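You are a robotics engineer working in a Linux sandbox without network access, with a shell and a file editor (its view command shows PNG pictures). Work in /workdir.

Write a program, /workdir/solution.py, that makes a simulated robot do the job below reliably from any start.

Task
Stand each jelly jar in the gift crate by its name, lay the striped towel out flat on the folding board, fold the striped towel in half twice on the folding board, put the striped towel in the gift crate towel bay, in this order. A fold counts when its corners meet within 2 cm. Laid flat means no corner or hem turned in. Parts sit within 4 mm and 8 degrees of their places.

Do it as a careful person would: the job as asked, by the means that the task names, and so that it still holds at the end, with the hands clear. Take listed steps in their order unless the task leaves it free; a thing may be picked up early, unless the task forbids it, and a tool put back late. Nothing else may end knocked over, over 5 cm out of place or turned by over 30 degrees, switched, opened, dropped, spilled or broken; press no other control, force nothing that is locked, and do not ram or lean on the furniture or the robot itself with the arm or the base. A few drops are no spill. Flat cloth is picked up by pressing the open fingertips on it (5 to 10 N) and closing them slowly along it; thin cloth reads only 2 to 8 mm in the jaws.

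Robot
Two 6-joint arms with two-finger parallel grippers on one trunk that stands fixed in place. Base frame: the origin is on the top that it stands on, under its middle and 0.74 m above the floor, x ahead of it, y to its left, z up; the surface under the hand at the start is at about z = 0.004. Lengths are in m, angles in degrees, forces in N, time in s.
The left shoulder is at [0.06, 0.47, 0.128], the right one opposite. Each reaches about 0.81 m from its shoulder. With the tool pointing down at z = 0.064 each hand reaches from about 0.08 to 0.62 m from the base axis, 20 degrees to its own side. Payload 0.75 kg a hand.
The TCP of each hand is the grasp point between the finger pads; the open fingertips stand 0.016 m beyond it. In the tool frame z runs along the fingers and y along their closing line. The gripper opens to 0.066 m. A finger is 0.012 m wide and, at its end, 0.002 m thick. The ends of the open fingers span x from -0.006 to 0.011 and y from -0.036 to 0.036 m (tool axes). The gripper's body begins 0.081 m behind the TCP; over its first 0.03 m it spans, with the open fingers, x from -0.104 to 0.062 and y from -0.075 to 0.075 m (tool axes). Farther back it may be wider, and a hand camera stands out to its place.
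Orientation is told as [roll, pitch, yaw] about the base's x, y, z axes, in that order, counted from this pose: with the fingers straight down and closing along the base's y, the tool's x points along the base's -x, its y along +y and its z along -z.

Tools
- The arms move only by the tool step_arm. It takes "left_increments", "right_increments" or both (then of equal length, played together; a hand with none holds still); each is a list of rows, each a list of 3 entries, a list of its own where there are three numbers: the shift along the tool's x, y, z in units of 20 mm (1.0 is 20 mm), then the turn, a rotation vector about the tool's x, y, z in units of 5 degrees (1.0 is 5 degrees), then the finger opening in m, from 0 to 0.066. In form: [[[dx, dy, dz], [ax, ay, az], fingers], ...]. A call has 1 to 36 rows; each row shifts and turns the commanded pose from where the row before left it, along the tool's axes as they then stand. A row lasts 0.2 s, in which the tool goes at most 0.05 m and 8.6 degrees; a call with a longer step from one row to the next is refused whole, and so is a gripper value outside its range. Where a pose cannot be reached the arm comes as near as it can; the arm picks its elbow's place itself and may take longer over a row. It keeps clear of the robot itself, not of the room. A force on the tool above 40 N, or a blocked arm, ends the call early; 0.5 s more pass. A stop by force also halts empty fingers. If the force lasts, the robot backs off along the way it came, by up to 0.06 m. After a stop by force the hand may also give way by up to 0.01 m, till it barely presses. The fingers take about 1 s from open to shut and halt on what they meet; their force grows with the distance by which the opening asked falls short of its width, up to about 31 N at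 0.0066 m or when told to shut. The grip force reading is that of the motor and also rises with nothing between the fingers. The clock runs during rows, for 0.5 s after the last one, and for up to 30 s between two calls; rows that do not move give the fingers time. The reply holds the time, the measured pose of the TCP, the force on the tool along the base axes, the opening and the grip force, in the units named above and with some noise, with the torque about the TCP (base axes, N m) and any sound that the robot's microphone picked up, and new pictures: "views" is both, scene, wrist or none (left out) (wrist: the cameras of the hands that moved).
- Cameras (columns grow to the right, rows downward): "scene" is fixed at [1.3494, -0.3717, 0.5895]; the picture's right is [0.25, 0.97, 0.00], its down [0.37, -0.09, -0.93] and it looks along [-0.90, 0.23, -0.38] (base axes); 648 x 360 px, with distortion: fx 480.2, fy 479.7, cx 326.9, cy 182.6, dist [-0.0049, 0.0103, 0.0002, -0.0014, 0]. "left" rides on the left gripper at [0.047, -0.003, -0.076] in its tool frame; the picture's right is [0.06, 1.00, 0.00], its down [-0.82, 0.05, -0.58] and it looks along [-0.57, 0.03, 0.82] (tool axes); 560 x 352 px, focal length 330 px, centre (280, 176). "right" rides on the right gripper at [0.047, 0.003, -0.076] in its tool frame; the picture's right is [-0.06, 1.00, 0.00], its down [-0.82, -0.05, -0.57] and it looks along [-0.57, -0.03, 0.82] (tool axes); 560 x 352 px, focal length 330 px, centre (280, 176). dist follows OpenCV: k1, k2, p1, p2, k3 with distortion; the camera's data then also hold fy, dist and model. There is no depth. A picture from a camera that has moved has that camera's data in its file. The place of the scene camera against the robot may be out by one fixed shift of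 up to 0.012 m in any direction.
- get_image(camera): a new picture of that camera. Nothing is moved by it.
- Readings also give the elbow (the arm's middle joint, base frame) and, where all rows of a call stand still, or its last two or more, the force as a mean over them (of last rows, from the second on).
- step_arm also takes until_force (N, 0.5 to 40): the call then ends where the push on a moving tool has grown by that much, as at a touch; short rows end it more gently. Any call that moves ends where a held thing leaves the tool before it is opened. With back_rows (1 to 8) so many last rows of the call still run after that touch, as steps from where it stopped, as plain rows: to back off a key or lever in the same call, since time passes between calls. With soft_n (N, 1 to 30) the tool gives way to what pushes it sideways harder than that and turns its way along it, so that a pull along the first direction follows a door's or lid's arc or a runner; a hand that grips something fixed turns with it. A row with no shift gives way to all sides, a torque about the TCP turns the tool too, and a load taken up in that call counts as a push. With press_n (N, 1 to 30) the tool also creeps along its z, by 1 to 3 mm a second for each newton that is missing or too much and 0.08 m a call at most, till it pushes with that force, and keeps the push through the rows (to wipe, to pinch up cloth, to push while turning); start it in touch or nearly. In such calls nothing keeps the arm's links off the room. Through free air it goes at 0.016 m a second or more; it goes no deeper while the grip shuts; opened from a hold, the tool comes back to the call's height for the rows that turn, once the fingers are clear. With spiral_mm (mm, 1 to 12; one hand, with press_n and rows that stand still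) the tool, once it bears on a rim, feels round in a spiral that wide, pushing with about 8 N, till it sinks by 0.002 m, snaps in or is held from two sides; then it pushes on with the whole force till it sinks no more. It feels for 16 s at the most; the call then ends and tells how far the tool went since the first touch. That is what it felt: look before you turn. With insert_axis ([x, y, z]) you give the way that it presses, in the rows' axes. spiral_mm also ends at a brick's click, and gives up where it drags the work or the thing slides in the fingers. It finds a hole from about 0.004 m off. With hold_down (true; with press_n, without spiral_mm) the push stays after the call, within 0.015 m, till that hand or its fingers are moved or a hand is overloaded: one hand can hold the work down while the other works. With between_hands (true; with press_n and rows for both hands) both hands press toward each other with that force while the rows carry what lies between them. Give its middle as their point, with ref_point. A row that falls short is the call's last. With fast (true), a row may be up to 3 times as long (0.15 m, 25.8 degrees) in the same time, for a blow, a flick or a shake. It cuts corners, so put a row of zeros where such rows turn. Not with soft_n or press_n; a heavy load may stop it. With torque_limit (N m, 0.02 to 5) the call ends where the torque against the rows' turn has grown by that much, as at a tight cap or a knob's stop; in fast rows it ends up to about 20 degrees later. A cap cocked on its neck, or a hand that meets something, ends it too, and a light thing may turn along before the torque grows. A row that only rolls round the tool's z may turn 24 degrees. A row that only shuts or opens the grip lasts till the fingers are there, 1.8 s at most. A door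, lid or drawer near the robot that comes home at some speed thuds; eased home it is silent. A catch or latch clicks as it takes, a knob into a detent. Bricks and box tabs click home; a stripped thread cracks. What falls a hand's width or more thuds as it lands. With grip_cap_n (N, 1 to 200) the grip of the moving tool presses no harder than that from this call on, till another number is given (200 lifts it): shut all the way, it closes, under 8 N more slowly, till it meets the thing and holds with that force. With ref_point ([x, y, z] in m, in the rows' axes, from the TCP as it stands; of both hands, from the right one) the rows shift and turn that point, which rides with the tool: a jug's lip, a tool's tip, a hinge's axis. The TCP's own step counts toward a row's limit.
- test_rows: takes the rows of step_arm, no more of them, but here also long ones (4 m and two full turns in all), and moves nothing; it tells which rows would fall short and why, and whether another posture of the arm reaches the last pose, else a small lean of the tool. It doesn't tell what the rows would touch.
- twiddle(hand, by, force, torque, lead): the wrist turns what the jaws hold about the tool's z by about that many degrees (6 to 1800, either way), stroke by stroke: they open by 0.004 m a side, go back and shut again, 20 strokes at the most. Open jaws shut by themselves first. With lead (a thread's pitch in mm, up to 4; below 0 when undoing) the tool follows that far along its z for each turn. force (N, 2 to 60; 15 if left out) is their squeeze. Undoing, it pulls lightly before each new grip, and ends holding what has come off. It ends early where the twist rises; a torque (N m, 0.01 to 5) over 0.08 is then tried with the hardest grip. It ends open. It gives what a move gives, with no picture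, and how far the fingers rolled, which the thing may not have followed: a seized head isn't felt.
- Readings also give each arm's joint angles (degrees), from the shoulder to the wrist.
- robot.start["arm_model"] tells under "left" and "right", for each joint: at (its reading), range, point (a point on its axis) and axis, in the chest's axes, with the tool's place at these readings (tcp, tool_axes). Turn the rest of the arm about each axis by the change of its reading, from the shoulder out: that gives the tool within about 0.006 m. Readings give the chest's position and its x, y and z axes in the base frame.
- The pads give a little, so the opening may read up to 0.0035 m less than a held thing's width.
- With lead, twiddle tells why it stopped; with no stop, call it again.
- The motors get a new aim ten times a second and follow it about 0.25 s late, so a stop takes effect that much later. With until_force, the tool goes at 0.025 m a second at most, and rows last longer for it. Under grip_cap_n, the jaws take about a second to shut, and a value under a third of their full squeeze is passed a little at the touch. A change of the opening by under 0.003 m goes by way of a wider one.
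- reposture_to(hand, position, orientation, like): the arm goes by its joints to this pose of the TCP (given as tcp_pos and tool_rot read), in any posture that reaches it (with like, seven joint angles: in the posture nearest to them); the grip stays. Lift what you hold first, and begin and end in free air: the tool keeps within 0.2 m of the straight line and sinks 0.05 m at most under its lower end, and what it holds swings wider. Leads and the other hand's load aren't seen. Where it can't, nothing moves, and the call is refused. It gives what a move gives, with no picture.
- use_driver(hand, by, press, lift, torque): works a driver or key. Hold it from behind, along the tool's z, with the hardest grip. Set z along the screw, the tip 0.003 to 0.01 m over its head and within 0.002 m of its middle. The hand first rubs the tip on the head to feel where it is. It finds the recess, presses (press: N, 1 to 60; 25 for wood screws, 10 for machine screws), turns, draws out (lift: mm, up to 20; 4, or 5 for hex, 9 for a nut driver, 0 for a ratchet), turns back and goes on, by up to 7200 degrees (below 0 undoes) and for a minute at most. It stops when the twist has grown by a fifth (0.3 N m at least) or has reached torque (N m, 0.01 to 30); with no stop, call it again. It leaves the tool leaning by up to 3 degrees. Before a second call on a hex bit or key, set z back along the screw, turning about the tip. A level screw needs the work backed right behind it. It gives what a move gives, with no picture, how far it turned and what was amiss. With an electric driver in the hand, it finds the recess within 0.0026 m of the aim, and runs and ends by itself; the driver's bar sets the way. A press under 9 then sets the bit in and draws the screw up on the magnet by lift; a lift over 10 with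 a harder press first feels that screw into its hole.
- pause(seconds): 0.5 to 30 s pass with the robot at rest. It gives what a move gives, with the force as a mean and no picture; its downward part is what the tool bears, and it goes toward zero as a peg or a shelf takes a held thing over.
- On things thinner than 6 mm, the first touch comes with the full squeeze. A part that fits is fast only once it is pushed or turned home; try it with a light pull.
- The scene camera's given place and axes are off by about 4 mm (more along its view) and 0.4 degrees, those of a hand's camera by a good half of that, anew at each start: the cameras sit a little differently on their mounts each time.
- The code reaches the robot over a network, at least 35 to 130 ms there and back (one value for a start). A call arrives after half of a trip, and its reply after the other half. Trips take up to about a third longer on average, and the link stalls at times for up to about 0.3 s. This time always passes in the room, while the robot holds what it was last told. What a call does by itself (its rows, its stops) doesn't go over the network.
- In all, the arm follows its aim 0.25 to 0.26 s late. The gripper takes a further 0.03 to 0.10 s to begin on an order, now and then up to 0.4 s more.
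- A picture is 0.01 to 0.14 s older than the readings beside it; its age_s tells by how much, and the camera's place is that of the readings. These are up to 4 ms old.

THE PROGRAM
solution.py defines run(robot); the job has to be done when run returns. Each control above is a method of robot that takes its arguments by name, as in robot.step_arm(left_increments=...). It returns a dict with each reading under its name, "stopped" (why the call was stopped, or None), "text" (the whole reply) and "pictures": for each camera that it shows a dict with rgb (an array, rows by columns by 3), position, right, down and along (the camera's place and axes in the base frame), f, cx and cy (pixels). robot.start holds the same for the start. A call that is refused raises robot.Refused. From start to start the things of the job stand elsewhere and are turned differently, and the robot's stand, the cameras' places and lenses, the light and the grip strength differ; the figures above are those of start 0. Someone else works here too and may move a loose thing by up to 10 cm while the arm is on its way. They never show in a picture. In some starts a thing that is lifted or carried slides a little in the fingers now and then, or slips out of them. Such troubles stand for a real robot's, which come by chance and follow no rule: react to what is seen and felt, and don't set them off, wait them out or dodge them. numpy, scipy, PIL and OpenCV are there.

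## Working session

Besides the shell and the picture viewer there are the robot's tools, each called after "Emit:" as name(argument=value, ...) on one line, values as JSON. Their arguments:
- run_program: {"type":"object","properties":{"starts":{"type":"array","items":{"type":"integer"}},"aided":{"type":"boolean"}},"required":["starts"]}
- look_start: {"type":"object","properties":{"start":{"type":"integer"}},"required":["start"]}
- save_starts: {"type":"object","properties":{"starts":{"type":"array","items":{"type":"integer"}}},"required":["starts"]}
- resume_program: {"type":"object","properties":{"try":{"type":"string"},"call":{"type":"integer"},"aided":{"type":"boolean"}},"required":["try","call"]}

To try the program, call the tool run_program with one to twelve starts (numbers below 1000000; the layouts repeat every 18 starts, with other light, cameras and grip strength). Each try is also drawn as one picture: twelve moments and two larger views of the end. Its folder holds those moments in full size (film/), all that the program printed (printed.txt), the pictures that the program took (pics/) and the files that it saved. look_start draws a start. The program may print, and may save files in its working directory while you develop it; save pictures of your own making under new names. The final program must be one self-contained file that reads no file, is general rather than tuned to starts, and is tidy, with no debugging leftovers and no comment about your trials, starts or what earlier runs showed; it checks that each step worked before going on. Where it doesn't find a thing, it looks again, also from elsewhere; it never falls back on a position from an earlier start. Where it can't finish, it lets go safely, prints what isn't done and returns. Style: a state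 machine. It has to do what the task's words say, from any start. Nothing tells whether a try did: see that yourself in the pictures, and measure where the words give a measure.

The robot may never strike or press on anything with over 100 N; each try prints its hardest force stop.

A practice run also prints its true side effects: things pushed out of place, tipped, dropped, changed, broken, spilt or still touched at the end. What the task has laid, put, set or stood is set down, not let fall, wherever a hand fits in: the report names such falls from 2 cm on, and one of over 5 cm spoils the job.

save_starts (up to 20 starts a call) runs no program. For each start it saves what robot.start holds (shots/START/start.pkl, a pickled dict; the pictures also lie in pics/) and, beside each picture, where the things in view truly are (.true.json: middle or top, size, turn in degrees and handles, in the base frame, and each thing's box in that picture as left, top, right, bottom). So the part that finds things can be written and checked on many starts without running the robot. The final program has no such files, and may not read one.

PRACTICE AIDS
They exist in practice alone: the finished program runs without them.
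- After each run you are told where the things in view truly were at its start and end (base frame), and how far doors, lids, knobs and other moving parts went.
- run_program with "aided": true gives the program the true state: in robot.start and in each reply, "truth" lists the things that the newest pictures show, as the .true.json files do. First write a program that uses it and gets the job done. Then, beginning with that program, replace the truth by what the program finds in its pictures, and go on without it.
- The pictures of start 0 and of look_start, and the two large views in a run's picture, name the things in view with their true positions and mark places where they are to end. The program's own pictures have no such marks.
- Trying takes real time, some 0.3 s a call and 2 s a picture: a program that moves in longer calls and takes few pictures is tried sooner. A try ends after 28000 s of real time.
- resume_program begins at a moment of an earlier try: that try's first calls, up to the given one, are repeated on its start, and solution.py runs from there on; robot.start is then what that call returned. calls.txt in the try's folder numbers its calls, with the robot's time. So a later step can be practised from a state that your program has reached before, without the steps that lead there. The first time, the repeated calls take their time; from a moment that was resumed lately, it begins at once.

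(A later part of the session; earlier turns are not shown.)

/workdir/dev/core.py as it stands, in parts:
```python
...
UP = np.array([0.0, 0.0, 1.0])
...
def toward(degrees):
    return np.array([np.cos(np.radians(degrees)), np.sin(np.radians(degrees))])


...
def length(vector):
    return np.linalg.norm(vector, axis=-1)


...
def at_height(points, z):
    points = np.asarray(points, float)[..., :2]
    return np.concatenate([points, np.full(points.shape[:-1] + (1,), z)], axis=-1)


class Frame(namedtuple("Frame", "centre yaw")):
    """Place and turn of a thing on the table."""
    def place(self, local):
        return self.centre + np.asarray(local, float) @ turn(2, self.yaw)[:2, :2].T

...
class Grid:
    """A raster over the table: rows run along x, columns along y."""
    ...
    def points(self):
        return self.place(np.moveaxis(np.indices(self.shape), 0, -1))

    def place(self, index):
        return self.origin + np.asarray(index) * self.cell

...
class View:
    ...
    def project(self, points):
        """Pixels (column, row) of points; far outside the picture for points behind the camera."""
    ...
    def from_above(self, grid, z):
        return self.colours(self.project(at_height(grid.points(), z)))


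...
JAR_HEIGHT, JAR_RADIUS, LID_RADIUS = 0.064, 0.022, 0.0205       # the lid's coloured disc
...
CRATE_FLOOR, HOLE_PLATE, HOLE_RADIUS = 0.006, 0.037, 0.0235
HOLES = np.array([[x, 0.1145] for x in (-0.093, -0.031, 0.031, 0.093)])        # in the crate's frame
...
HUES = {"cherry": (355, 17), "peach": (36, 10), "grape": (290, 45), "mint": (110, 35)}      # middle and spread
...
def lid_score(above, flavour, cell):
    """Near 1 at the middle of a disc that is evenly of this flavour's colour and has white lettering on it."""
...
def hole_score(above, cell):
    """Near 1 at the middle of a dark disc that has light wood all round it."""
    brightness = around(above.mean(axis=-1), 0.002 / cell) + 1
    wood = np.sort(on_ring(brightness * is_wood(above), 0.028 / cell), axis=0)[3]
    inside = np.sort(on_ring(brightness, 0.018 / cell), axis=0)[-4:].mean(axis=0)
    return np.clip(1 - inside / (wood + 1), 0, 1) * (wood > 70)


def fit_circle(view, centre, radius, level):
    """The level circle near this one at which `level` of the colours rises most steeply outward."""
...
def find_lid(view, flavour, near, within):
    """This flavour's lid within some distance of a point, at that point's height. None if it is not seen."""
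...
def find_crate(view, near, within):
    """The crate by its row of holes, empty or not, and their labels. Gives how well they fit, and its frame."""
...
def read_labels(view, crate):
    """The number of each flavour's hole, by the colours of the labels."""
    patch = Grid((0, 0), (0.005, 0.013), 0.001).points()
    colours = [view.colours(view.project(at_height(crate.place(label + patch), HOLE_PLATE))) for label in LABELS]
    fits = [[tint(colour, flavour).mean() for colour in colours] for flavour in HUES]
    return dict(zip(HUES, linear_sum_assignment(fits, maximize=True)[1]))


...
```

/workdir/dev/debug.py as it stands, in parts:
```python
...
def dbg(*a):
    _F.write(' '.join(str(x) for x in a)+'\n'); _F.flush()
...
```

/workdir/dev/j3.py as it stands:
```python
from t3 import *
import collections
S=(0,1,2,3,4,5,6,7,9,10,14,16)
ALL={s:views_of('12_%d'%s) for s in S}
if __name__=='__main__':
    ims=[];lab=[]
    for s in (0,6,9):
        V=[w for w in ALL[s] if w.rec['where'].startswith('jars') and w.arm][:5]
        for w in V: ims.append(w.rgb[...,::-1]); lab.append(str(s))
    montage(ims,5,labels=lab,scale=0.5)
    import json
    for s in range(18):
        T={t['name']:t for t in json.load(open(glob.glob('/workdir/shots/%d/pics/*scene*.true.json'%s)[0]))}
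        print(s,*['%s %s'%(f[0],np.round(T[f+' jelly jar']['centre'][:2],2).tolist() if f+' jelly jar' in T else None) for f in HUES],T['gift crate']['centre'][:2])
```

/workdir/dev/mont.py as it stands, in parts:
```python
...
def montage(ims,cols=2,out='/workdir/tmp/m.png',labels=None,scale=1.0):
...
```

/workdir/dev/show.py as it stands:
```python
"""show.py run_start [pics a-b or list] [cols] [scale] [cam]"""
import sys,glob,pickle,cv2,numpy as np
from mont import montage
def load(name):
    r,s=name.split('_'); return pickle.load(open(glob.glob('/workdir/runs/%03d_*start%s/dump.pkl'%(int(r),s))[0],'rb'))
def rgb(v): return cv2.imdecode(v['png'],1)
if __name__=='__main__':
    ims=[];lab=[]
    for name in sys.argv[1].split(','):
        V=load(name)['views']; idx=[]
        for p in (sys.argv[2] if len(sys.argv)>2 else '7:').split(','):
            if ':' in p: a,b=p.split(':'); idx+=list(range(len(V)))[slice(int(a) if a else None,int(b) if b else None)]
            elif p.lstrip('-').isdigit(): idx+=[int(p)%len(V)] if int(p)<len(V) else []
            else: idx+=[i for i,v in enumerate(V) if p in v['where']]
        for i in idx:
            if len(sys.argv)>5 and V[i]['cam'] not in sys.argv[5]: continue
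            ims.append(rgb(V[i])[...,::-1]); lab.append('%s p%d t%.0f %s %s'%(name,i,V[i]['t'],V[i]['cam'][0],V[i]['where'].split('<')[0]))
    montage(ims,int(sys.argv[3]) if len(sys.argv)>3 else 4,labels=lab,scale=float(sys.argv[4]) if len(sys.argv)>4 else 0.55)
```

View /workdir/tmp/m.png

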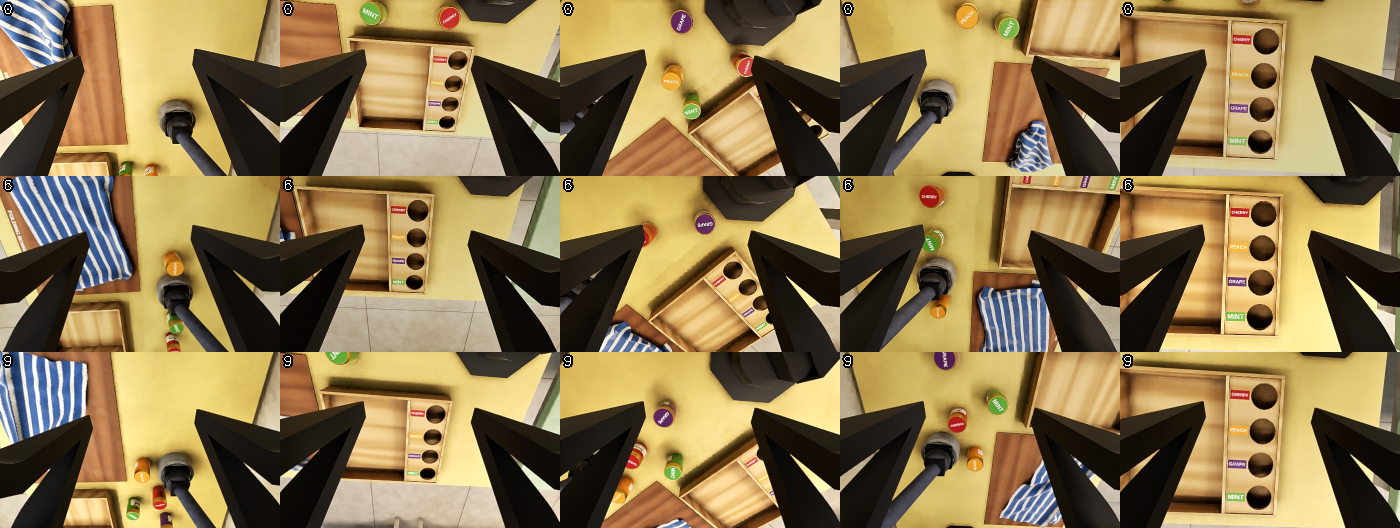

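```bash
cd /workdir/dev; cat > j4.py <<'EOF'
import json,glob,numpy as np
for s in range(18):
    T={}
    for f in glob.glob('/workdir/shots/%d/**/*.true.json'%s,recursive=True)+glob.glob('/workdir/shots/%d/**/*.true.json'%(s+18),recursive=True):
        d=json.load(open(f)); d=d if isinstance(d,list) else [v for v in d.values() if isinstance(v,list)][0]
        for t in d: T.setdefault(t['name'],t)
    print(s,*['%s %s'%(f[0],np.round(T[f+' jelly jar']['centre'][:2],2).tolist() if f+' jelly jar' in T else None) for f in ('cherry','peach','grape','mint')],T['gift crate']['centre'][:2])
EOF
python j4.py; cat > j5.py <<'EOF'
from j3 import *
R=collections.defaultdict(list)
for s,V in ALL.items():
    for i,v in enumerate([w for w in V if w.rec['where'].startswith('jars') and w.arm][:5]):
        T=v.rec['truth']
        for f in HUES:
            l=find_lid(v,f,np.array([0.15,0.2,0.064]),0.45); t=T.get(f+' jelly jar')
            if l: R[f,bool(t and length(l.at[:2]-t['centre'][:2])<0.035)].append('%d.%d:%.2f/%.2f'%(s,i,l.support,l.radius/LID_RADIUS))
        if i in(1,4):
            sc,c=find_crate(v,np.array([0.33,0.24]),0.15); t=T.get('gift crate')
            R['crate',i].append('%.2f %s %d %s'%(sc,((c.centre-t['centre'][:2])*1e3).round(),c.yaw,''.join(map(str,read_labels(v,c).values()))))
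for k in sorted(R,key=str): print(k,' '.join(R[k]))
EOF
time python j5.py
```

```text
0 c [0.16, 0.37] p [0.08, 0.22] g [0.0, 0.32] m [0.16, 0.2] [0.345, 0.29]
1 c [0.16, 0.36] p [0.06, 0.11] g [0.07, 0.33] m [0.08, 0.18] [0.345, 0.29]
2 c [0.16, 0.22] p [0.15, 0.11] g [0.22, 0.4] m [0.08, 0.08] [0.345, 0.19]
3 c [0.15, 0.23] p [0.03, 0.12] g [0.04, 0.27] m [0.11, 0.04] [0.345, 0.24]
4 c [0.17, 0.32] p [0.08, 0.08] g [0.28, 0.45] m [0.15, 0.18] [0.345, 0.24]
5 c [0.17, 0.08] p [0.06, -0.13] g [0.13, 0.28] m [0.08, 0.07] [0.345, 0.19]
6 c [0.0, 0.21] p [0.01, -0.09] g [0.07, 0.33] m [-0.0, 0.11] [0.295, 0.19]
7 c [0.06, 0.25] p [0.05, 0.18] g [0.22, 0.45] m [0.1, 0.05] [0.345, 0.24]
8 c [0.01, 0.23] p [0.08, 0.09] g [0.16, 0.26] m [-0.0, 0.13] [0.345, 0.24]
9 c [0.05, 0.1] p [0.1, -0.01] g [0.02, 0.24] m [0.14, 0.15] [0.345, 0.24]
10 c [-0.0, 0.18] p [0.07, 0.08] g [0.14, 0.26] m [0.14, 0.16] [0.345, 0.24]
11 c [0.02, 0.24] p [0.15, 0.11] g [0.08, 0.31] m [0.14, 0.23] [0.345, 0.24]
12 c [-0.0, 0.26] p [0.08, 0.14] g [0.25, 0.53] m [0.14, 0.26] [0.345, 0.34]
13 c [0.12, 0.28] p [0.09, 0.09] g [0.01, 0.29] m [0.0, 0.18] [0.345, 0.24]
14 c [0.11, 0.28] p [0.05, 0.09] g [0.04, 0.33] m [0.17, 0.15] [0.345, 0.24]
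15 c [0.07, 0.22] p [0.09, -0.04] g [0.12, 0.33] m [0.15, 0.2] [0.345, 0.24]
16 c [0.07, 0.19] p [0.08, -0.06] g [0.03, 0.34] m [0.15, 0.23] [0.345, 0.24]
17 c [0.08, 0.22] p [0.1, 0.08] g [0.15, 0.25] m [0.16, 0.16] [0.345, 0.19]
('cherry', False) 6.2:0.74/0.89
('cherry', True) 0.1:0.99/0.96 0.2:0.66/0.89 1.1:0.99/0.96 1.2:0.99/0.95 2.1:0.97/0.93 2.2:0.99/0.90 2.3:0.99/0.92 3.1:0.82/0.95 3.2:0.99/0.94 3.3:0.99/0.95 4.1:1.00/0.96 4.2:0.99/0.96 5.0:0.99/0.92 5.1:0.93/0.97 5.2:1.00/0.96 5.3:0.99/0.96 6.3:1.00/0.96 7.2:0.99/0.93 9.0:0.99/0.93 9.3:0.99/0.95 10.0:0.77/1.03 10.3:0.99/0.94 14.2:0.99/0.95 16.0:0.99/0.92 16.2:0.99/0.93 16.3:0.99/0.93
('crate', 1) 0.54 [ 5. -5.] 0 0123 0.51 [ 0. -2.] 0 0123 0.38 [ 3. -5.] 0 0123 0.53 [ 8. -2.] 0 0123 0.57 [10. -2.] 0 0123 0.60 [10. -5.] 0 0123 0.63 [-3.  1.] 0 0123 0.39 [ 0. -5.] 0 0123 0.51 [15. -2.] 0 0123 0.41 [ 3. -5.] 0 0123 0.49 [ 8. -5.] 0 0123 0.44 [-3.  3.] 0 0123
('crate', 4) 0.60 [ 8. -7.] 0 0123 0.60 [0. 1.] 0 0123 0.53 [ 3. -5.] 0 0123 0.57 [10. -2.] 0 0123 0.55 [10. -2.] 0 0123 0.58 [10. -5.] 0 0123 0.67 [-5. -2.] 0 0123 0.46 [ 4. -4.] 2 0123 0.58 [13. -5.] 0 0123 0.53 [ 3. -5.] 0 0123 0.52 [ 8. -5.] 0 0123 0.53 [-1.  3.] 2 0123
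('grape', True) 0.2:1.00/0.96 1.2:0.99/0.96 2.1:0.99/0.91 2.4:0.99/0.93 3.2:0.99/0.95 5.2:0.99/0.95 6.2:0.99/0.95 7.1:0.86/0.92 7.4:0.99/0.94 9.2:0.99/0.95 9.3:0.67/0.96 14.2:0.99/0.96 16.2:0.99/0.93
('mint', True) 0.1:0.99/0.95 0.2:0.99/0.95 0.3:0.99/0.95 1.0:0.88/0.95 1.2:0.98/0.94 1.3:0.99/0.94 2.0:0.99/0.91 2.2:0.84/0.91 2.3:0.99/0.94 3.0:0.99/0.93 3.2:0.96/0.96 3.3:0.98/0.95 4.2:0.99/0.94 4.3:0.99/0.95 5.0:0.98/0.93 5.2:0.80/0.97 5.3:0.91/0.96 6.0:0.96/0.90 6.3:0.87/0.94 7.0:0.93/0.95 7.2:0.96/0.92 7.3:0.95/0.93 9.0:0.99/0.91 9.2:0.99/0.94 9.3:0.99/0.94 10.0:0.92/0.94 10.2:0.98/0.93 10.3:0.99/0.92 14.0:0.84/1.03 14.1:0.99/0.95 14.2:0.99/0.94 14.3:0.99/0.95 16.1:0.77/0.92 16.2:0.99/0.91 16.3:0.99/0.92
('peach', False) 0.4:0.58/0.82 1.4:0.57/0.95 3.2:0.65/0.90 4.2:0.67/1.06 4.4:0.49/0.90 5.1:0.68/0.81 5.2:0.82/1.02 5.4:0.59/0.85 6.2:0.76/1.06 6.4:0.54/0.85 9.4:0.49/0.96 10.4:0.59/0.82 16.4:0.63/0.93
('peach', True) 0.2:0.87/1.01 0.3:1.00/1.00 1.0:1.00/0.99 1.3:0.99/0.99 2.0:0.96/1.05 2.2:1.00/1.01 2.3:0.99/1.01 3.0:1.00/0.98 3.3:0.98/0.98 4.0:1.00/0.98 4.3:1.00/0.97 5.0:1.00/0.98 5.3:0.96/0.98 6.0:0.99/0.99 6.3:0.99/0.99 7.0:0.84/0.99 7.2:0.98/1.01 7.3:1.00/0.97 9.0:0.99/1.01 9.2:0.70/0.97 9.3:0.88/1.00 10.0:0.79/0.98 10.3:1.00/0.96 14.0:0.97/0.97 14.3:1.00/0.98 16.0:0.91/1.00 16.3:0.91/0.99
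real	1m8.089s
user	1m7.913s
sys	0m4.756s
```

```bash
cd /workdir/dev; cat > j6.py <<'EOF'
from j3 import *
import re
R=collections.defaultdict(list); ims=[];lab=[]
for s,V in ALL.items():
    for i,v in enumerate(V):
        wh=v.rec['where']
        if not v.arm or not wh.startswith(('pick','look_at_held')): continue
        T=v.rec['truth']; at=v.rec['poses'][v.arm.name][0]
        js=[(length(np.array(T[f+' jelly jar']['centre'])+0.012*UP-at),f) for f in HUES if f+' jelly jar' in T]
        if not js: continue
        d,f=min(js); top=np.array(T[f+' jelly jar']['centre'])+0.032*UP
        l=find_lid(v,f,top,0.03); kind='held' if 'held' in wh else 'far' if d>0.055 else 'near'
        if l: R[f,kind].append((l.radius*1e3,l.support))
        else:
            grid=Grid(top,0.06,0.002); ab=v.from_above(grid,top[2]); sc=lid_score(ab,f,0.002)
            ims.append(v.rgb[...,::-1]); lab.append('%d p%d %s %s %.2f'%(s,i,f,kind,sc.max()))
for k in sorted(R): a=np.array(R[k]); print(k,len(a),np.percentile(a[:,0],[10,50,90]).round(2),np.percentile(a[:,1],[0,10,50]).round(2))
print(len(ims)); montage(ims[:15],5,labels=lab,scale=0.5)
EOF
time python j6.py
```

```text
('cherry', 'far') 15 [19.52 19.72 19.78] [0.99 0.99 0.99]
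('cherry', 'held') 41 [19.21 19.58 19.79] [0.45 0.84 0.93]
('cherry', 'near') 14 [19.43 19.67 19.79] [0.91 0.99 0.99]
('grape', 'far') 17 [19.57 19.66 19.89] [0.99 0.99 0.99]
('grape', 'held') 32 [19.27 19.53 19.99] [0.69 0.74 0.83]
('grape', 'near') 14 [19.52 19.69 19.96] [0.88 0.92 0.99]
('mint', 'far') 17 [19.54 19.66 19.75] [0.62 0.98 0.99]
('mint', 'held') 39 [18.94 19.57 20.12] [0.62 0.68 0.79]
('mint', 'near') 15 [19.41 19.64 19.87] [0.55 0.99 0.99]
('peach', 'far') 17 [19.91 20.24 20.32] [0.75 0.77 0.84]
('peach', 'held') 40 [19.31 19.87 20.2 ] [0.46 0.63 0.76]
('peach', 'near') 16 [19.57 19.82 20.15] [0.69 0.75 0.81]
17
real	0m9.552s
user	0m8.742s
sys	0m0.886s
```

View /workdir/tmp/m.png

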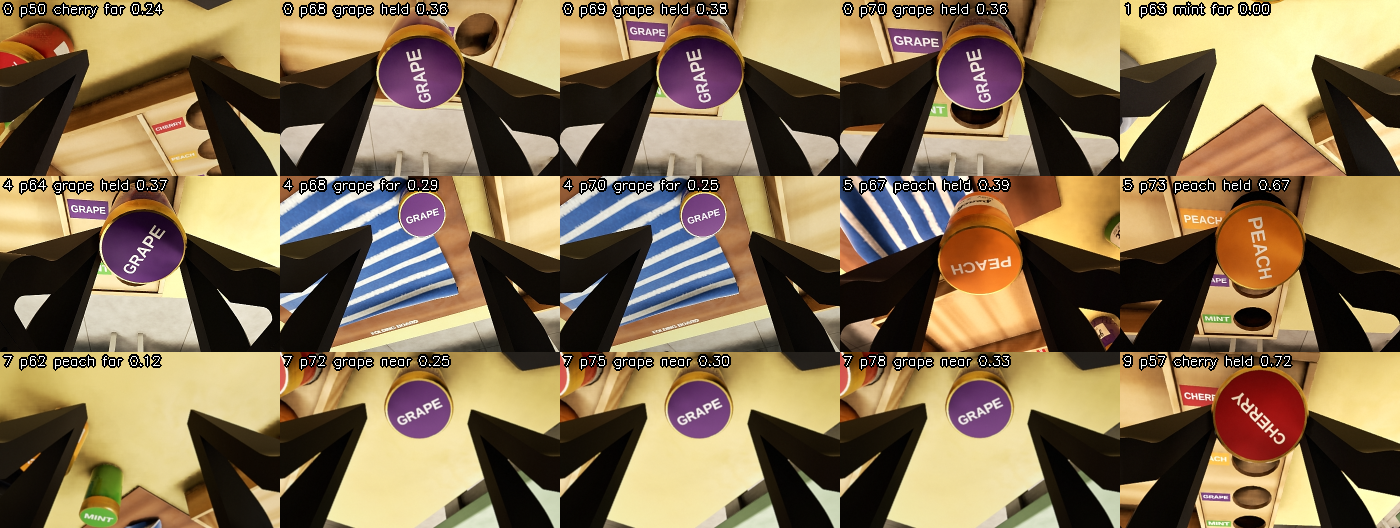

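```bash
cd /workdir; cat runs/0{09,11,12,20}*/dbg.txt | grep '^#' | grep -v PIC | sed -E 's/.*w0\.[0-9]+ ?//' | sed -E 's/[0-9.]+/N/g' | sort | uniq -c | sort -rn | head -20; grep -n 'HOLE' runs/012_*/dbg.txt | grep None | cut -c1-150; grep -h -A8 'HOLE' runs/012_start4/dbg.txt | sed -n '21,32p' | cut -c1-250
```

```text
   7201 
    295  stops so far: N, the hardest at N N
    124  stops so far: N
     33 stopped in row N (right hand): the force on the tool changed by as much as was asked; the commanded pose now lies on the row's line, as far along as the tool got
     16 stopped in row N (left hand): the force on the tool changed by as much as was asked; the commanded pose now lies on the row's line, as far along as the tool got
     10 stopped in row N (left hand): the held thing left the tool; the commanded pose is now the measured one
      9 stopped in row N (right hand): the held thing left the tool; the commanded pose is now the measured one
      6  left hand out of reach, approached as far as the arm can: row N (row N: joint N at its end (N is at the shoulder); short by N m and N degrees)
      5 stopped in row N (left hand): the force on the tool passed its limit at N N (the readings are from after the stop) (hand on the other arm); the commanded pose is now the measured one stops so far: N, the hardest at N N
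      5  the left tool went since the first touch: [-N, N, N]
      5  right hand out of reach, approached as far as the arm can: row N (row N: the arm would meet the robot's body; short by N m and N degrees)
      4  the left tool went since the first touch: [-N, -N, N]
      4  left hand out of reach, approached as far as the arm can: row N (row N: the arm would meet the other arm; short by N m and N degrees) stops so far: N, the hardest at N N
      3 stopped in row N (right hand): the force on the tool changed by as much as was asked; the commanded pose now lies on the row's line, as far along as the tool got stops so far: N, the hardest at N N
      3 stopped in row N (left hand): it sank and bears again, or is held from two sides; the commanded pose is now the measured one the left tool went since the first touch: [-N, -N, -N]
      3  right hand out of reach, approached as far as the arm can: row N (row N: the arm would meet the robot's body; short by N m and N degrees) stops so far: N, the hardest at N N
      2 stopped in row N (right hand): the force on the tool passed its limit at N N (the readings are from after the stop) (hand on the robot's body); the commanded pose is now the measured one right hand out of reach, approached as far as the arm can: row N (row N: the arm would meet the robot's body; short by N m and N degrees) stops so far: N, the hardest at N N
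      2  left hand out of reach, approached as far as the arm can: row N (row N: the arm is stretched; short by N m and N degrees) stops so far: N, the hardest at N N
      2  left hand out of reach, approached as far as the arm can: row N (row N: the arm is stretched; short by N m and N degrees)
      1 stopped in row N (right hand): the arm was blocked (hand on the robot's body); the commanded pose is now the measured one right hand out of reach, approached as far as the arm can: row N (row N: the arm would meet the robot's body; short by N m and N degrees) stops so far: N
runs/012_start9/dbg.txt:287:HOLE None [0.252  0.3545]
runs/012_start9/dbg.txt:386:HOLE None [0.376  0.3545]
runs/012_start9/dbg.txt:417:HOLE None [0.376  0.3545]
runs/012_start9/dbg.txt:483:HOLE None [0.438  0.3545]
runs/012_start9/dbg.txt:512:HOLE None [0.438  0.3545]
runs/012_start9/dbg.txt:543:HOLE None [0.438  0.3545]
HOLE Circle(at=array([0.3861, 0.3514, 0.037 ]), radius=np.float64(0.02350994094017917), support=np.float64(0.8131868131868132)) [0.376  0.3545]
#247 t412 carry<insert<jars  L3 [0.3853, 0.3493, 0.1387] [-0.7, 3.1, -1.2] F[10.4, -5.2, 0.3] w0.0433 
#248 t413 carry<insert<jars  L2 [0.3852, 0.3498, 0.1103] [-1.0, 2.1, -1.3] F[0.8, -1.3, 3.0] w0.0433 
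#249 t414 settle<insert<jars  L1 [0.3796, 0.3553, 0.1016] [-0.7, 3.0, -0.8] F[5.8, -2.5, 0.8] w0.0433 
#250 t414 settle<insert<jars  L1 [0.3785, 0.3569, 0.1015] [-0.6, 3.4, -0.6] F[3.3, -1.4, -3.2] w0.0433 
#251 t415 settle<insert<jars  L1 [0.3788, 0.3573, 0.1023] [-0.5, 3.3, -0.7] F[3.8, -1.2, -6.1] w0.0433 
#252 t415 PIC64 left look_at_held<insert<jars [[0.382, 0.005, 0.009], [0.177, -0.008, 0.005], [0.18, -0.299, 0.005], [0.388, -0.291, 0.005]] 0.79 0.027
HELD grape False [0.3842 0.3529 0.043 ] ([0.372, 0.356, 0.08], 1, [0.048, 0.112])
#253 t418 carry<insert<jars {'until_force': 10} L9 [0.3833, 0.3561, 0.0702] [-0.9, 1.7, -0.4] F[1.9, -1.8, 2.7] w0.0433 
--
HOLE Circle(at=array([0.4457, 0.3499, 0.037 ]), radius=np.float64(0.021883796825573128), support=np.float64(0.7032967032967034)) [0.438  0.3545]
#299 t464 carry<insert<jars  L3 [0.4437, 0.3516, 0.1345] [-0.8, 3.5, -1.0] F[11.8, -4.7, -0.6] w0.0431 
```

```bash
cd /workdir/dev; cat > j7.py <<'EOF'
from j3 import *
ims=[];lab=[];out=[]
for s,V in ALL.items():
    for i,v in enumerate(V):
        wh=v.rec['where']
        if wh.startswith('look_at_held<insert') and not V[i-1].rec['where'].startswith('look_at_held'):
            T=v.rec['truth']; at=v.rec['poses']['left'][0]; c=Frame(np.array(T['gift crate']['centre'][:2]),0.); k=np.argmin(abs(c.place(HOLES)[:,0]-0.004-at[0])); near=c.place(HOLES[k])
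            grid = Grid(near, 0.05, 0.001); sc = hole_score(v.from_above(grid, HOLE_PLATE), grid.cell) * (length(grid.points() - near[:2]) < 0.02)
            ce = at_height(grid.place(np.unravel_index(sc.argmax(), sc.shape)), HOLE_PLATE)
            h = fit_circle(v, ce, HOLE_RADIUS, lambda rgb: np.log(20 + rgb.mean(axis=-1)))
            out.append((s,k,round(sc.max(),2),round(h.support,2),round(h.radius*1e3,1)))
            if h.support<0.6 or sc.max()<0.15:
                im=v.rgb[...,::-1].copy(); [cv2.circle(im,tuple(int(x) for x in p),1,(0,0,255),-1) for p in v.project(at_height(h.at[:2]+h.radius*toward(np.arange(0,360,10)).T,HOLE_PLATE))]
                ims.append(im); lab.append(str(out[-1][0])+' '+' '.join(map(str,out[-1][1:])))
a=np.array(out); print(np.percentile(a[:,2:],[0,10,50,90],axis=0)); montage(ims[:8],4,labels=lab,scale=0.6)
EOF
python j7.py
```

```text
[[ 0.     0.44  13.2  ]
 [ 0.089  0.753 21.34 ]
 [ 0.41   0.905 23.4  ]
 [ 0.541  0.97  23.57 ]]
```

View /workdir/tmp/m.png

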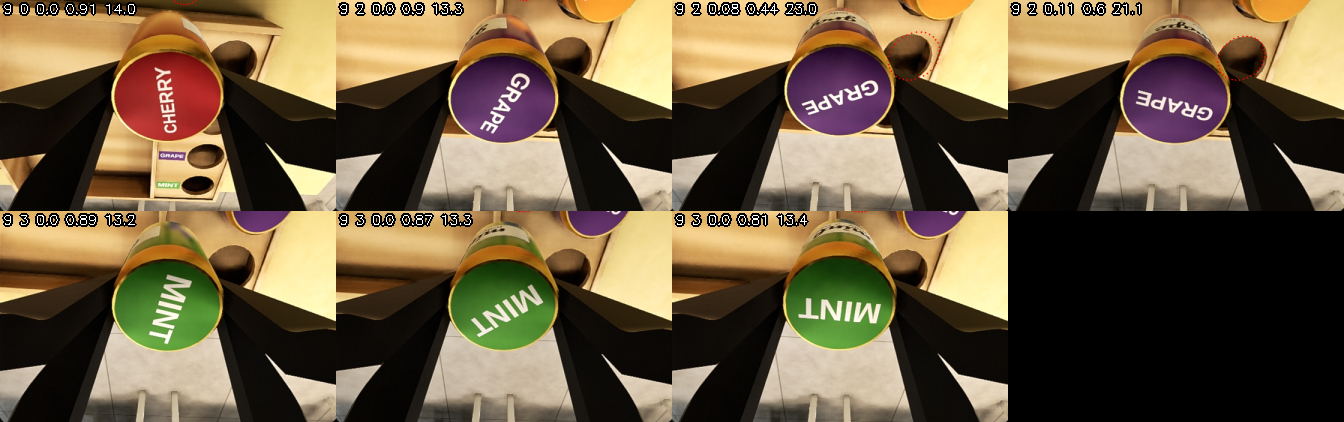

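```bash
cd /workdir; grep 'held thing left' runs/0{09,11,12,20}*/dbg.txt | cut -c1-150; echo; grep -h "robot's body" runs/0{12,20}*/dbg.txt | cut -c1-130; python - <<'EOF'
import re,glob
for f in sorted(glob.glob('runs/012*/dbg.txt')):
    z=[]
    for l in open(f):
        if l.startswith('HELD'):
            m=re.findall(r'\[([^\[\]]*)\]',l)
            try:
                a=[float(x) for x in m[-3].split()]; t=[float(x) for x in m[-1].split(',')]; tilt=int(re.search(r'\], (\d+), \[',l)[1]); z.append('%d%s'%(1e3*(t[0]-a[2]),'t%d'%tilt if tilt>3 else ''))
            except Exception as e: pass
    print(f[9:16],' '.join(z))
EOF
```

```text
runs/009_start1/dbg.txt:#26 t41 pinch<drag<handle  R2 [0.4553, -0.4324, 0.0288] [0.1, -0.3, 76.7] F[1.9, 0.4, 3.7] w0.0 stopped in row 2 (right hand):
runs/009_start5/dbg.txt:#112 t187 pinch<drag<handle  R2 [0.3439, -0.2902, 0.0371] [-1.4, 2.5, -34.5] F[0.8, 1.9, 4.4] w0.0 stopped in row 2 (right han
runs/009_start6/dbg.txt:#66 t134 pinch<drag<handle  R2 [0.3446, -0.272, 0.0367] [1.0, 0.3, 109.4] F[-0.2, -0.1, 4.2] w0.0 stopped in row 2 (right hand
runs/009_start7/dbg.txt:#112 t232 pinch<take<open_diagonal {'press_n': 7} L8 [0.2576, 0.0194, 0.0187] [2.5, 0.8, -93.5] F[2.4, -4.7, 0.3] w0.0148 R8 [
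runs/011_start0/dbg.txt:#116 t246 pinch<take<open_diagonal {'press_n': 7} L10 [0.2379, 0.0762, 0.0233] [-3.1, -1.1, -95.1] F[-0.5, 0.8, -0.7] w0.0197 
runs/011_start3/dbg.txt:#88 t180 pinch<take<open_diagonal {'press_n': 7} L10 [0.2634, 0.0217, 0.0239] [-5.1, 0.3, -78.6] F[0.7, -3.1, 2.7] w0.0192 R10
runs/011_start5/dbg.txt:#88 t183 pinch<take<open_diagonal {'press_n': 7} L10 [0.2847, -0.0376, 0.0192] [1.6, 1.4, -74.9] F[-1.8, 4.8, 0.4] w0.0201 R10
runs/011_start6/dbg.txt:#154 t279 pinch<take<open_diagonal {'press_n': 7} L10 [0.1899, -0.0357, 0.0201] [3.6, -1.9, -73.2] F[1.7, -5.5, 1.8] w0.0126 R
runs/012_start0/dbg.txt:#84 t132 pinch<take<handle  L2 [0.3199, 0.0112, 0.0356] [1.6, 4.1, 24.9] F[4.5, -7.3, 2.5] w0.002 R2 [0.4175, -0.1603, 0.0385]
runs/012_start10/dbg.txt:#153 t261 carry<open_diagonal<handle  L9 [0.2721, -0.0654, 0.0576] [2.7, -2.8, -103.0] F[-7.8, 19.0, -1.8] w0.0 R9 [0.2507, -
runs/012_start4/dbg.txt:#282 t446 carry<pick<jars  L5 [0.1586, 0.1872, 0.1278] [1.4, 4.4, -33.1] F[1.2, -2.7, 1.6] w0.0 stopped in row 5 (left hand): 
runs/012_start5/dbg.txt:#87 t148 carry<open_diagonal<handle  L9 [0.2751, -0.0327, 0.1261] [0.0, 4.4, -93.8] F[-5.7, 12.1, -2.8] w0.0 R9 [0.2669, -0.37
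runs/012_start5/dbg.txt:#348 t536 carry<pick<jars  L5 [0.1368, 0.282, 0.1357] [3.2, 1.6, -34.2] F[-1.6, -0.9, 0.5] w0.0 stopped in row 5 (left hand): 
runs/012_start6/dbg.txt:#260 t420 carry<pick<jars  R5 [0.0083, -0.0973, 0.1301] [-1.7, 13.8, -56.7] F[0.0, -0.7, -0.5] w0.0 stopped in row 5 (right ha
runs/012_start9/dbg.txt:#138 t264 pinch<take<hang  R2 [0.3199, -0.3425, 0.0358] [-0.5, 2.0, 43.4] F[-0.1, -0.9, 3.0] w0.0 stopped in row 2 (right hand
runs/020_start13/dbg.txt:#128 t222 pinch<take<hand_over {'press_n': 7} L10 [0.191, 0.0487, 0.0154] [3.0, 0.5, -75.4] F[-0.6, -0.5, 1.7] w0.0059 stoppe
runs/020_start4/dbg.txt:#28 t40 pinch<take<hang {'press_n': 7} R10 [0.3646, -0.5724, 0.0163] [0.4, -1.0, -101.6] F[-4.3, 0.8, 5.7] w0.0262 stopped in 
runs/020_start5/dbg.txt:#74 t134 pinch<take<hang {'press_n': 7} R10 [0.4165, -0.3263, 0.0206] [2.0, -0.7, 69.5] F[1.9, 0.3, -0.2] w0.0262 stopped in r
runs/020_start9/dbg.txt:#58 t101 carry<hand_over<handle  R36 [0.2555, -0.195, 0.4348] [16.9, -15.1, 2.8] F[4.2, 8.0, 9.4] w0.0 stopped in row 14 (righ

#85 t146 release<lay_flat<open_diagonal  L7 [0.1397, -0.0573, 0.0232] [3.1, -1.0, -55.9] F[2.1, -7.1, 2.9] w0.05 R7 [0.1201, -0.34
#86 t147 lift_off<release<lay_flat  L3 [0.1392, -0.0572, 0.0232] [3.0, -0.9, -55.9] F[0.1, -0.4, -0.7] w0.05 R3 [0.1202, -0.3407, 
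#126 t221 settle<lay<open_diagonal  L1 [0.1918, -0.0329, 0.024] [4.2, 1.3, -90.7] F[3.0, -13.5, 1.5] w0.0025 R1 [0.1934, -0.3866, 
start0/ 4 3 2 4 4 3 5 4 3 6 5 5
start1/ 5 4 4 6 2 4 6 4 5 6 5 5
start10 2 2 2 2 1 0 3 1 2 2 1 0
start14 4 2 2 3 0 1 3 3 2 4 3 3
start16 5 4 4 3 3 2 4 3 3 5 1 1
start2/ 5 3 2 4 3 4 5 4 3 2 4 3
start3/ 3 3 2 4 2 2 5 4 3 5 4 5
start4/ 5 3 3 4 3 2 4 5 4 1 4 2 3
start5/ 3 2 2 3 2 0 -3t15 -2t13 3 1 1 3 3 2 4 1 1
start6/ 4 3 3 4 0 -1 2 4 4 3 3 3 3
start7/ 4 2 2 3 0 0 3 1 2
start9/ 3 1 -5t22 -4t20 3 1 2 3 2 2 0 2 3 2 3 2 4 3 1 4 1 4 2 4 2
```

```bash
cd /workdir; for p in 4:282 5:348 6:260; do s=${p%:*}; n=${p#*:}; grep -B6 -A12 "^#$n " runs/012_start$s/dbg.txt | grep -v 'PIC' | cut -c1-210; echo; done; cd dev; python - <<'EOF'
from show import *
ims=[];lab=[]
for s,n in((4,282),(5,348),(6,260)):
    V=load('12_%d'%s)['views']; i=min(k for k,v in enumerate(V) if v['n']>n)
    for v in V[i-1:i+3]:
        ims.append(rgb(v)[...,::-1]); lab.append('%d n%d'%(s,v['n']))
    print({k[:5]:(t['centre'],t.get('tilt')) for k,t in V[i]['truth'].items() if 'jar' in k})
montage(ims,4,labels=lab,scale=0.55)
EOF
```

```text
#277 t440 pick<jars<run  L3 [0.1572, 0.183, 0.0911] [-0.5, 1.5, -33.6] F[-0.2, -2.3, 3.9] w0.0623 
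#278 t441 settle<pick<jars  L1 [0.1592, 0.1842, 0.0829] [0.1, 2.7, -32.6] F[-1.8, -1.6, 3.8] w0.0623 
LID mint [0.1608 0.1753 0.0586] ([0.152, 0.177, 0.032], 0, [0.0, 0.064])
#280 t443 pick<jars<run {'until_force': 14} L4 [0.1598, 0.1834, 0.0536] [0.0, 2.7, -32.5] F[-0.6, -1.3, 4.8] w0.0623 
#281 t444 pick<jars<run  L3 [0.1595, 0.184, 0.052] [0.3, 3.0, -32.5] F[-0.6, -0.7, 4.0] w0.0433 
#282 t446 carry<pick<jars  L5 [0.1586, 0.1872, 0.1278] [1.4, 4.4, -33.1] F[1.2, -2.7, 1.6] w0.0 stopped in row 5 (left hand): the held thing left the tool; the commanded pose is now the measured one
#283 t448 let_go<pick<jars  L2 [0.1587, 0.187, 0.1277] [1.3, 4.4, -33.1] F[0.5, -2.8, 0.9] w0.0582 
#284 t449 let_go<pick<jars  L3 [0.1592, 0.1849, 0.1438] [1.0, 4.0, -33.2] F[1.7, -3.5, 3.5] w0.0582 
GRASP mint left -32.079579475192574 [0. 0.] 0.03497764483472601
#286 t450 jars<run<run  L1 [0.1578, 0.1882, 0.1488] [1.8, 5.1, -33.2] F[-0.4, 0.3, -6.3] w0.0582 
#287 t451 travel<pick<jars  L2 [0.1527, 0.1923, 0.1331] [0.3, 3.1, -32.7] F[4.3, -9.0, 1.3] w0.0621 
#288 t452 settle<pick<jars  L1 [0.1496, 0.1932, 0.1345] [0.2, 2.7, -32.6] F[5.3, -8.5, 1.5] w0.0621 
LID mint [0.1608 0.1839 0.0571] ([0.152, 0.185, 0.032], 0, [0.0, 0.064])
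#290 t453 pick<jars<run  L3 [0.155, 0.1903, 0.0895] [-0.3, 1.9, -32.8] F[-1.4, -1.5, 3.9] w0.0621 
#291 t454 settle<pick<jars  L1 [0.1595, 0.1918, 0.0838] [0.1, 2.6, -32.3] F[-0.6, -1.2, 4.3] w0.0621 

LID grape [0.1358 0.2719 0.0602] ([0.127, 0.276, 0.032], 0, [0.0, 0.064])
#343 t528 pick<jars<run  L1 [0.1397, 0.2809, 0.0852] [2.8, 0.9, -33.9] F[2.0, -0.4, -3.3] w0.0619 
#344 t529 settle<pick<jars  L1 [0.1384, 0.2809, 0.0876] [2.7, 0.9, -34.2] F[1.5, 0.4, -5.2] w0.0619 
#345 t531 pick<jars<run {'until_force': 14} L5 [0.1385, 0.2755, 0.0618] [2.0, -0.3, -34.7] F[1.7, -0.6, 3.8] w0.0619 
#346 t532 settle<pick<jars  L1 [0.1371, 0.2782, 0.0571] [2.4, 0.3, -34.7] F[-0.8, -0.7, 3.5] w0.0619 
#347 t534 pick<jars<run  L3 [0.1372, 0.2786, 0.0559] [2.3, 0.7, -34.5] F[-0.2, 0.0, 5.4] w0.0429 
#348 t536 carry<pick<jars  L5 [0.1368, 0.282, 0.1357] [3.2, 1.6, -34.2] F[-1.6, -0.9, 0.5] w0.0 stopped in row 5 (left hand): the held thing left the tool; the commanded pose is now the measured one
#349 t538 let_go<pick<jars  L2 [0.137, 0.2819, 0.1356] [3.3, 1.6, -34.3] F[-0.8, -1.0, 0.5] w0.0574 
#350 t539 let_go<pick<jars  L4 [0.138, 0.2793, 0.1452] [3.1, 1.3, -34.1] F[-0.5, -1.0, 3.8] w0.0574 
GRASP grape left -26.577817335473043 [0. 0.] 0.03437801614916412
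#352 t540 jars<run<run  L1 [0.1365, 0.2834, 0.1526] [3.8, 2.2, -34.0] F[-0.9, -0.1, -5.5] w0.0574 
#353 t541 travel<pick<jars  L2 [0.137, 0.3031, 0.1367] [2.6, 0.1, -30.0] F[1.8, -5.3, 2.2] w0.0616 
LID grape [0.145  0.2925 0.0587] ([0.135, 0.297, 0.032], 0, [0.0, 0.064])
#355 t542 pick<jars<run  L3 [0.1466, 0.2967, 0.0914] [2.5, 0.0, -29.5] F[-0.2, -1.6, 3.3] w0.0616 
#356 t543 settle<pick<jars  L1 [0.148, 0.3012, 0.0857] [2.3, 0.5, -30.1] F[-0.2, -2.1, 2.6] w0.0616 
#357 t544 settle<pick<jars  L1 [0.1474, 0.3021, 0.0857] [2.5, 0.7, -29.9] F[0.9, 2.1, -0.7] w0.0616 

LID peach [ 0.0058 -0.0922  0.0633] ([0.006, -0.094, 0.032], 0, [0.0, 0.064])
#255 t413 pick<jars<run  R1 [0.0112, -0.1037, 0.087] [-1.6, 14.9, -56.7] F[0.2, 5.9, -3.8] w0.063 
#256 t414 settle<pick<jars  R1 [0.0121, -0.1037, 0.0886] [-1.4, 14.6, -56.3] F[-0.3, 0.8, -6.5] w0.063 
#257 t416 pick<jars<run {'until_force': 14} R4 [0.0103, -0.0915, 0.0679] [-0.7, 16.1, -57.2] F[0.8, 1.6, 4.8] w0.063 
#258 t416 settle<pick<jars  R1 [0.0082, -0.0942, 0.0595] [-1.2, 15.3, -57.0] F[0.2, -0.9, 2.6] w0.063 
#259 t418 pick<jars<run  R3 [0.0077, -0.0945, 0.059] [-1.1, 15.2, -56.6] F[0.9, 0.1, 5.1] w0.0436 
#260 t420 carry<pick<jars  R5 [0.0083, -0.0973, 0.1301] [-1.7, 13.8, -56.7] F[0.0, -0.7, -0.5] w0.0 stopped in row 5 (right hand): the held thing left the tool; the commanded pose is now the measured one
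#261 t422 let_go<pick<jars  R2 [0.0082, -0.0973, 0.1301] [-1.7, 13.8, -56.7] F[0.2, 1.0, -0.4] w0.0583 
#262 t423 let_go<pick<jars  R3 [0.0107, -0.1019, 0.1471] [-1.4, 14.1, -56.5] F[-0.4, 1.3, 3.0] w0.0583 
GRASP peach right -61.793372131991035 [0. 0.] 0.010939023093242232
#264 t424 jars<run<run  R1 [0.0102, -0.105, 0.1513] [-2.2, 13.0, -56.3] F[-0.3, -0.6, -5.2] w0.0583 
#265 t425 travel<pick<jars  R4 [0.0095, -0.1039, 0.136] [-0.1, 0.3, -66.9] F[2.2, -8.4, -2.0] w0.0634 
#266 t426 settle<pick<jars  R1 [0.0064, -0.1032, 0.1354] [0.0, 0.3, -67.0] F[2.2, -8.5, -1.5] w0.0634 
LID peach [ 0.0056 -0.1019  0.0621] ([0.007, -0.103, 0.032], 0, [0.0, 0.064])
#268 t427 pick<jars<run  R3 [0.0052, -0.096, 0.0963] [0.2, 1.0, -67.0] F[1.3, 0.9, 3.8] w0.0634 
#269 t428 settle<pick<jars  R1 [0.0057, -0.1008, 0.0898] [0.1, 0.3, -67.0] F[-0.8, 1.9, 3.9] w0.0634 

{'cherr': ([0.252, 0.352, 0.038], 0), 'peach': ([0.314, 0.353, 0.038], 0), 'grape': ([0.239, 0.016, 0.037], 4), 'mint ': ([0.152, 0.185, 0.032], 0)}
{'cherr': ([0.253, 0.3, 0.038], 0), 'peach': ([0.315, 0.301, 0.038], 0), 'grape': ([0.135, 0.297, 0.032], 0), 'mint ': ([0.085, 0.074, 0.032], 0)}
{'cherr': ([0.202, 0.304, 0.038], 0), 'peach': ([0.007, -0.103, 0.032], 0), 'grape': ([0.071, 0.326, 0.032], 0), 'mint ': ([-0.002, 0.106, 0.032], 0)}
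```

View /workdir/tmp/m.png

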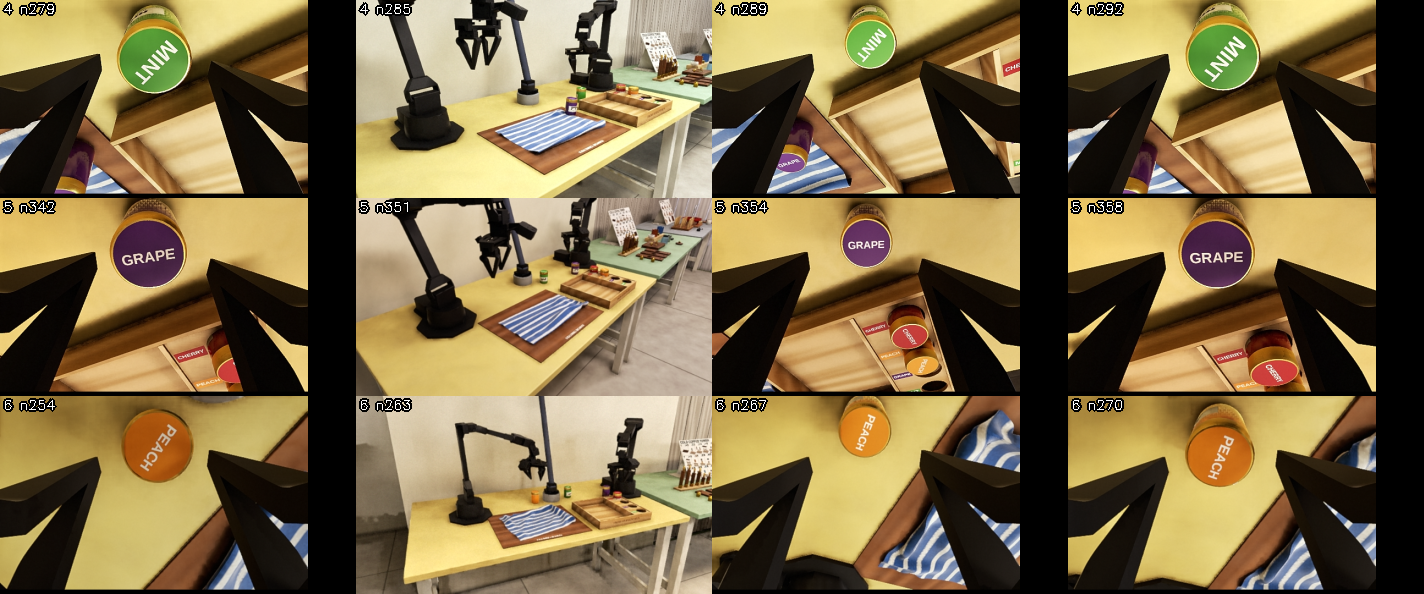

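```bash
cd /workdir; for s in 5 9; do grep -B9 -A5 -E '^HELD.*\], (15|22), \[' runs/012_start$s/dbg.txt | grep -v PIC | cut -c1-200; echo; done; grep -h '^HELD' runs/012_start{1,2,3}/dbg.txt | cut -c1-120 | head -12
```

```text
#293 t460 settle<insert<jars  L1 [0.3194, 0.305, 0.0998] [2.3, 1.2, -3.3] F[-0.9, 0.4, 1.1] w0.0429 
#294 t461 settle<insert<jars  L1 [0.319, 0.3066, 0.0996] [2.5, 1.6, -3.4] F[-4.0, 1.9, -1.9] w0.0429 
#295 t462 settle<insert<jars  L1 [0.32, 0.3083, 0.0998] [2.9, 1.4, -3.2] F[-1.1, 0.5, -3.6] w0.0429 
HELD peach [0.3227 0.3024 0.0435] [0.3225 0.3022 0.0439] ([0.315, 0.305, 0.077], 1, [0.044, 0.109])
#297 t464 carry<insert<jars {'until_force': 10} L9 [0.3232, 0.3065, 0.0935] [2.5, 0.6, -3.2] F[-3.4, 2.3, -0.5] w0.0429 stopped in row 5 (left hand): the force on the tool changed by as much as was as
DOWN [0.3267 0.3003 0.0373]
#298 t478 insert<jars<run {'press_n': 10, 'spiral_mm': 5, 'insert_axis': [-0.010471784116245792, -0.043616995686650784, 0.9989934431339845]} L4 [0.3171, 0.306, 0.0878] [2.6, 0.4, -3.3] F[-1.0, -0.6, 1
HELD peach False [0.3207 0.2999 0.0316] ([0.315, 0.302, 0.066], 15, [0.028, 0.104])
INSERT peach False
#300 t479 carry<jars<run  L2 [0.3157, 0.3057, 0.1302] [3.1, 1.9, -2.9] F[-0.4, -1.3, -6.2] w0.0429 
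#301 t482 bring<set_aside<jars  L11 [0.2464, -0.0295, 0.1341] [2.4, 3.2, -71.7] F[-6.4, 16.5, -5.5] w0.0429 
HELD peach False [ 0.246  -0.0358  0.0778] ([0.241, -0.033, 0.112], 13, [0.075, 0.15])

#227 t408 settle<insert<jars  L1 [0.2503, 0.3547, 0.1031] [-2.5, 5.9, 0.2] F[-3.5, 0.5, -0.5] w0.0434 
#228 t409 settle<insert<jars  L1 [0.2509, 0.356, 0.1034] [-2.1, 5.8, 0.5] F[-4.6, 2.7, -3.7] w0.0434 
#229 t410 settle<insert<jars  L1 [0.2515, 0.3557, 0.1039] [-2.2, 5.6, 0.7] F[0.6, -0.6, -4.5] w0.0434 
HELD cherry [0.2648 0.3542 0.0441] [0.2647 0.3542 0.0441] ([0.251, 0.356, 0.079], 1, [0.046, 0.111])
#231 t412 carry<insert<jars {'until_force': 10} L9 [0.2564, 0.3533, 0.0958] [-2.7, 4.6, 0.9] F[-0.1, -1.1, -2.1] w0.0434 stopped in row 5 (left hand): the force on the tool changed by as much as was a
DOWN [0.2703 0.3506 0.0362]
#232 t426 insert<jars<run {'press_n': 10, 'spiral_mm': 5, 'insert_axis': [-0.08019892432885893, 0.0469547151064121, 0.9956723292658933]} L4 [0.2515, 0.3517, 0.0869] [-1.8, 4.7, 1.5] F[-0.5, -0.1, 0.4]
HELD cherry False [0.2655 0.3491 0.0274] ([0.255, 0.351, 0.063], 22, [0.022, 0.105])
INSERT cherry False
#234 t428 carry<jars<run  L2 [0.2468, 0.3506, 0.1358] [-2.1, 6.3, 0.6] F[-1.3, -0.8, -6.1] w0.0434 
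#235 t431 bring<set_aside<jars  L12 [0.2431, 0.0325, 0.1388] [-4.7, 4.5, -68.6] F[-6.1, 12.7, -3.9] w0.0434 
HELD cherry [0.2431 0.0283 0.0822] [0.244  0.021  0.0773] ([0.24, 0.019, 0.114], 20, [0.073, 0.155])

HELD cherry [0.2481 0.3369 0.0824] [0.2488 0.3367 0.0816] ([0.248, 0.336, 0.119], 0, [0.087, 0.151])
HELD cherry [0.2497 0.4062 0.0456] [0.2503 0.4059 0.0453] ([0.25, 0.405, 0.083], 0, [0.05, 0.115])
HELD cherry [0.2528 0.4058 0.0075] [0.2529 0.4059 0.0074] ([0.253, 0.405, 0.044], 1, [0.012, 0.076])
HELD peach [0.3054 0.3399 0.0827] [0.3079 0.3392 0.0797] ([0.307, 0.338, 0.118], 0, [0.086, 0.15])
HELD peach [0.3121 0.4048 0.0426] [0.3118 0.4045 0.0441] ([0.314, 0.404, 0.079], 0, [0.047, 0.111])
HELD peach [0.3101 0.4054 0.0026] [0.3094 0.4057 0.002 ] ([0.31, 0.405, 0.038], 2, [0.006, 0.071])
HELD grape [0.3713 0.3376 0.0846] [0.3735 0.3371 0.0832] ([0.372, 0.337, 0.122], 0, [0.09, 0.154])
HELD grape [0.3695 0.4046 0.043 ] [0.3694 0.4048 0.0432] ([0.37, 0.404, 0.08], 0, [0.048, 0.113])
HELD grape [0.3714 0.4011 0.0012] [0.3711 0.4008 0.001 ] ([0.371, 0.401, 0.038], 1, [0.006, 0.071])
HELD mint [0.4317 0.3378 0.0816] [0.4336 0.338  0.0804] ([0.433, 0.337, 0.119], 0, [0.087, 0.151])
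HELD mint [0.4329 0.4002 0.0457] [0.433  0.4005 0.0455] ([0.434, 0.4, 0.083], 1, [0.051, 0.116])
HELD mint [0.4341 0.4008 0.0037] [0.4343 0.401  0.0037] ([0.435, 0.401, 0.041], 1, [0.009, 0.074])
```

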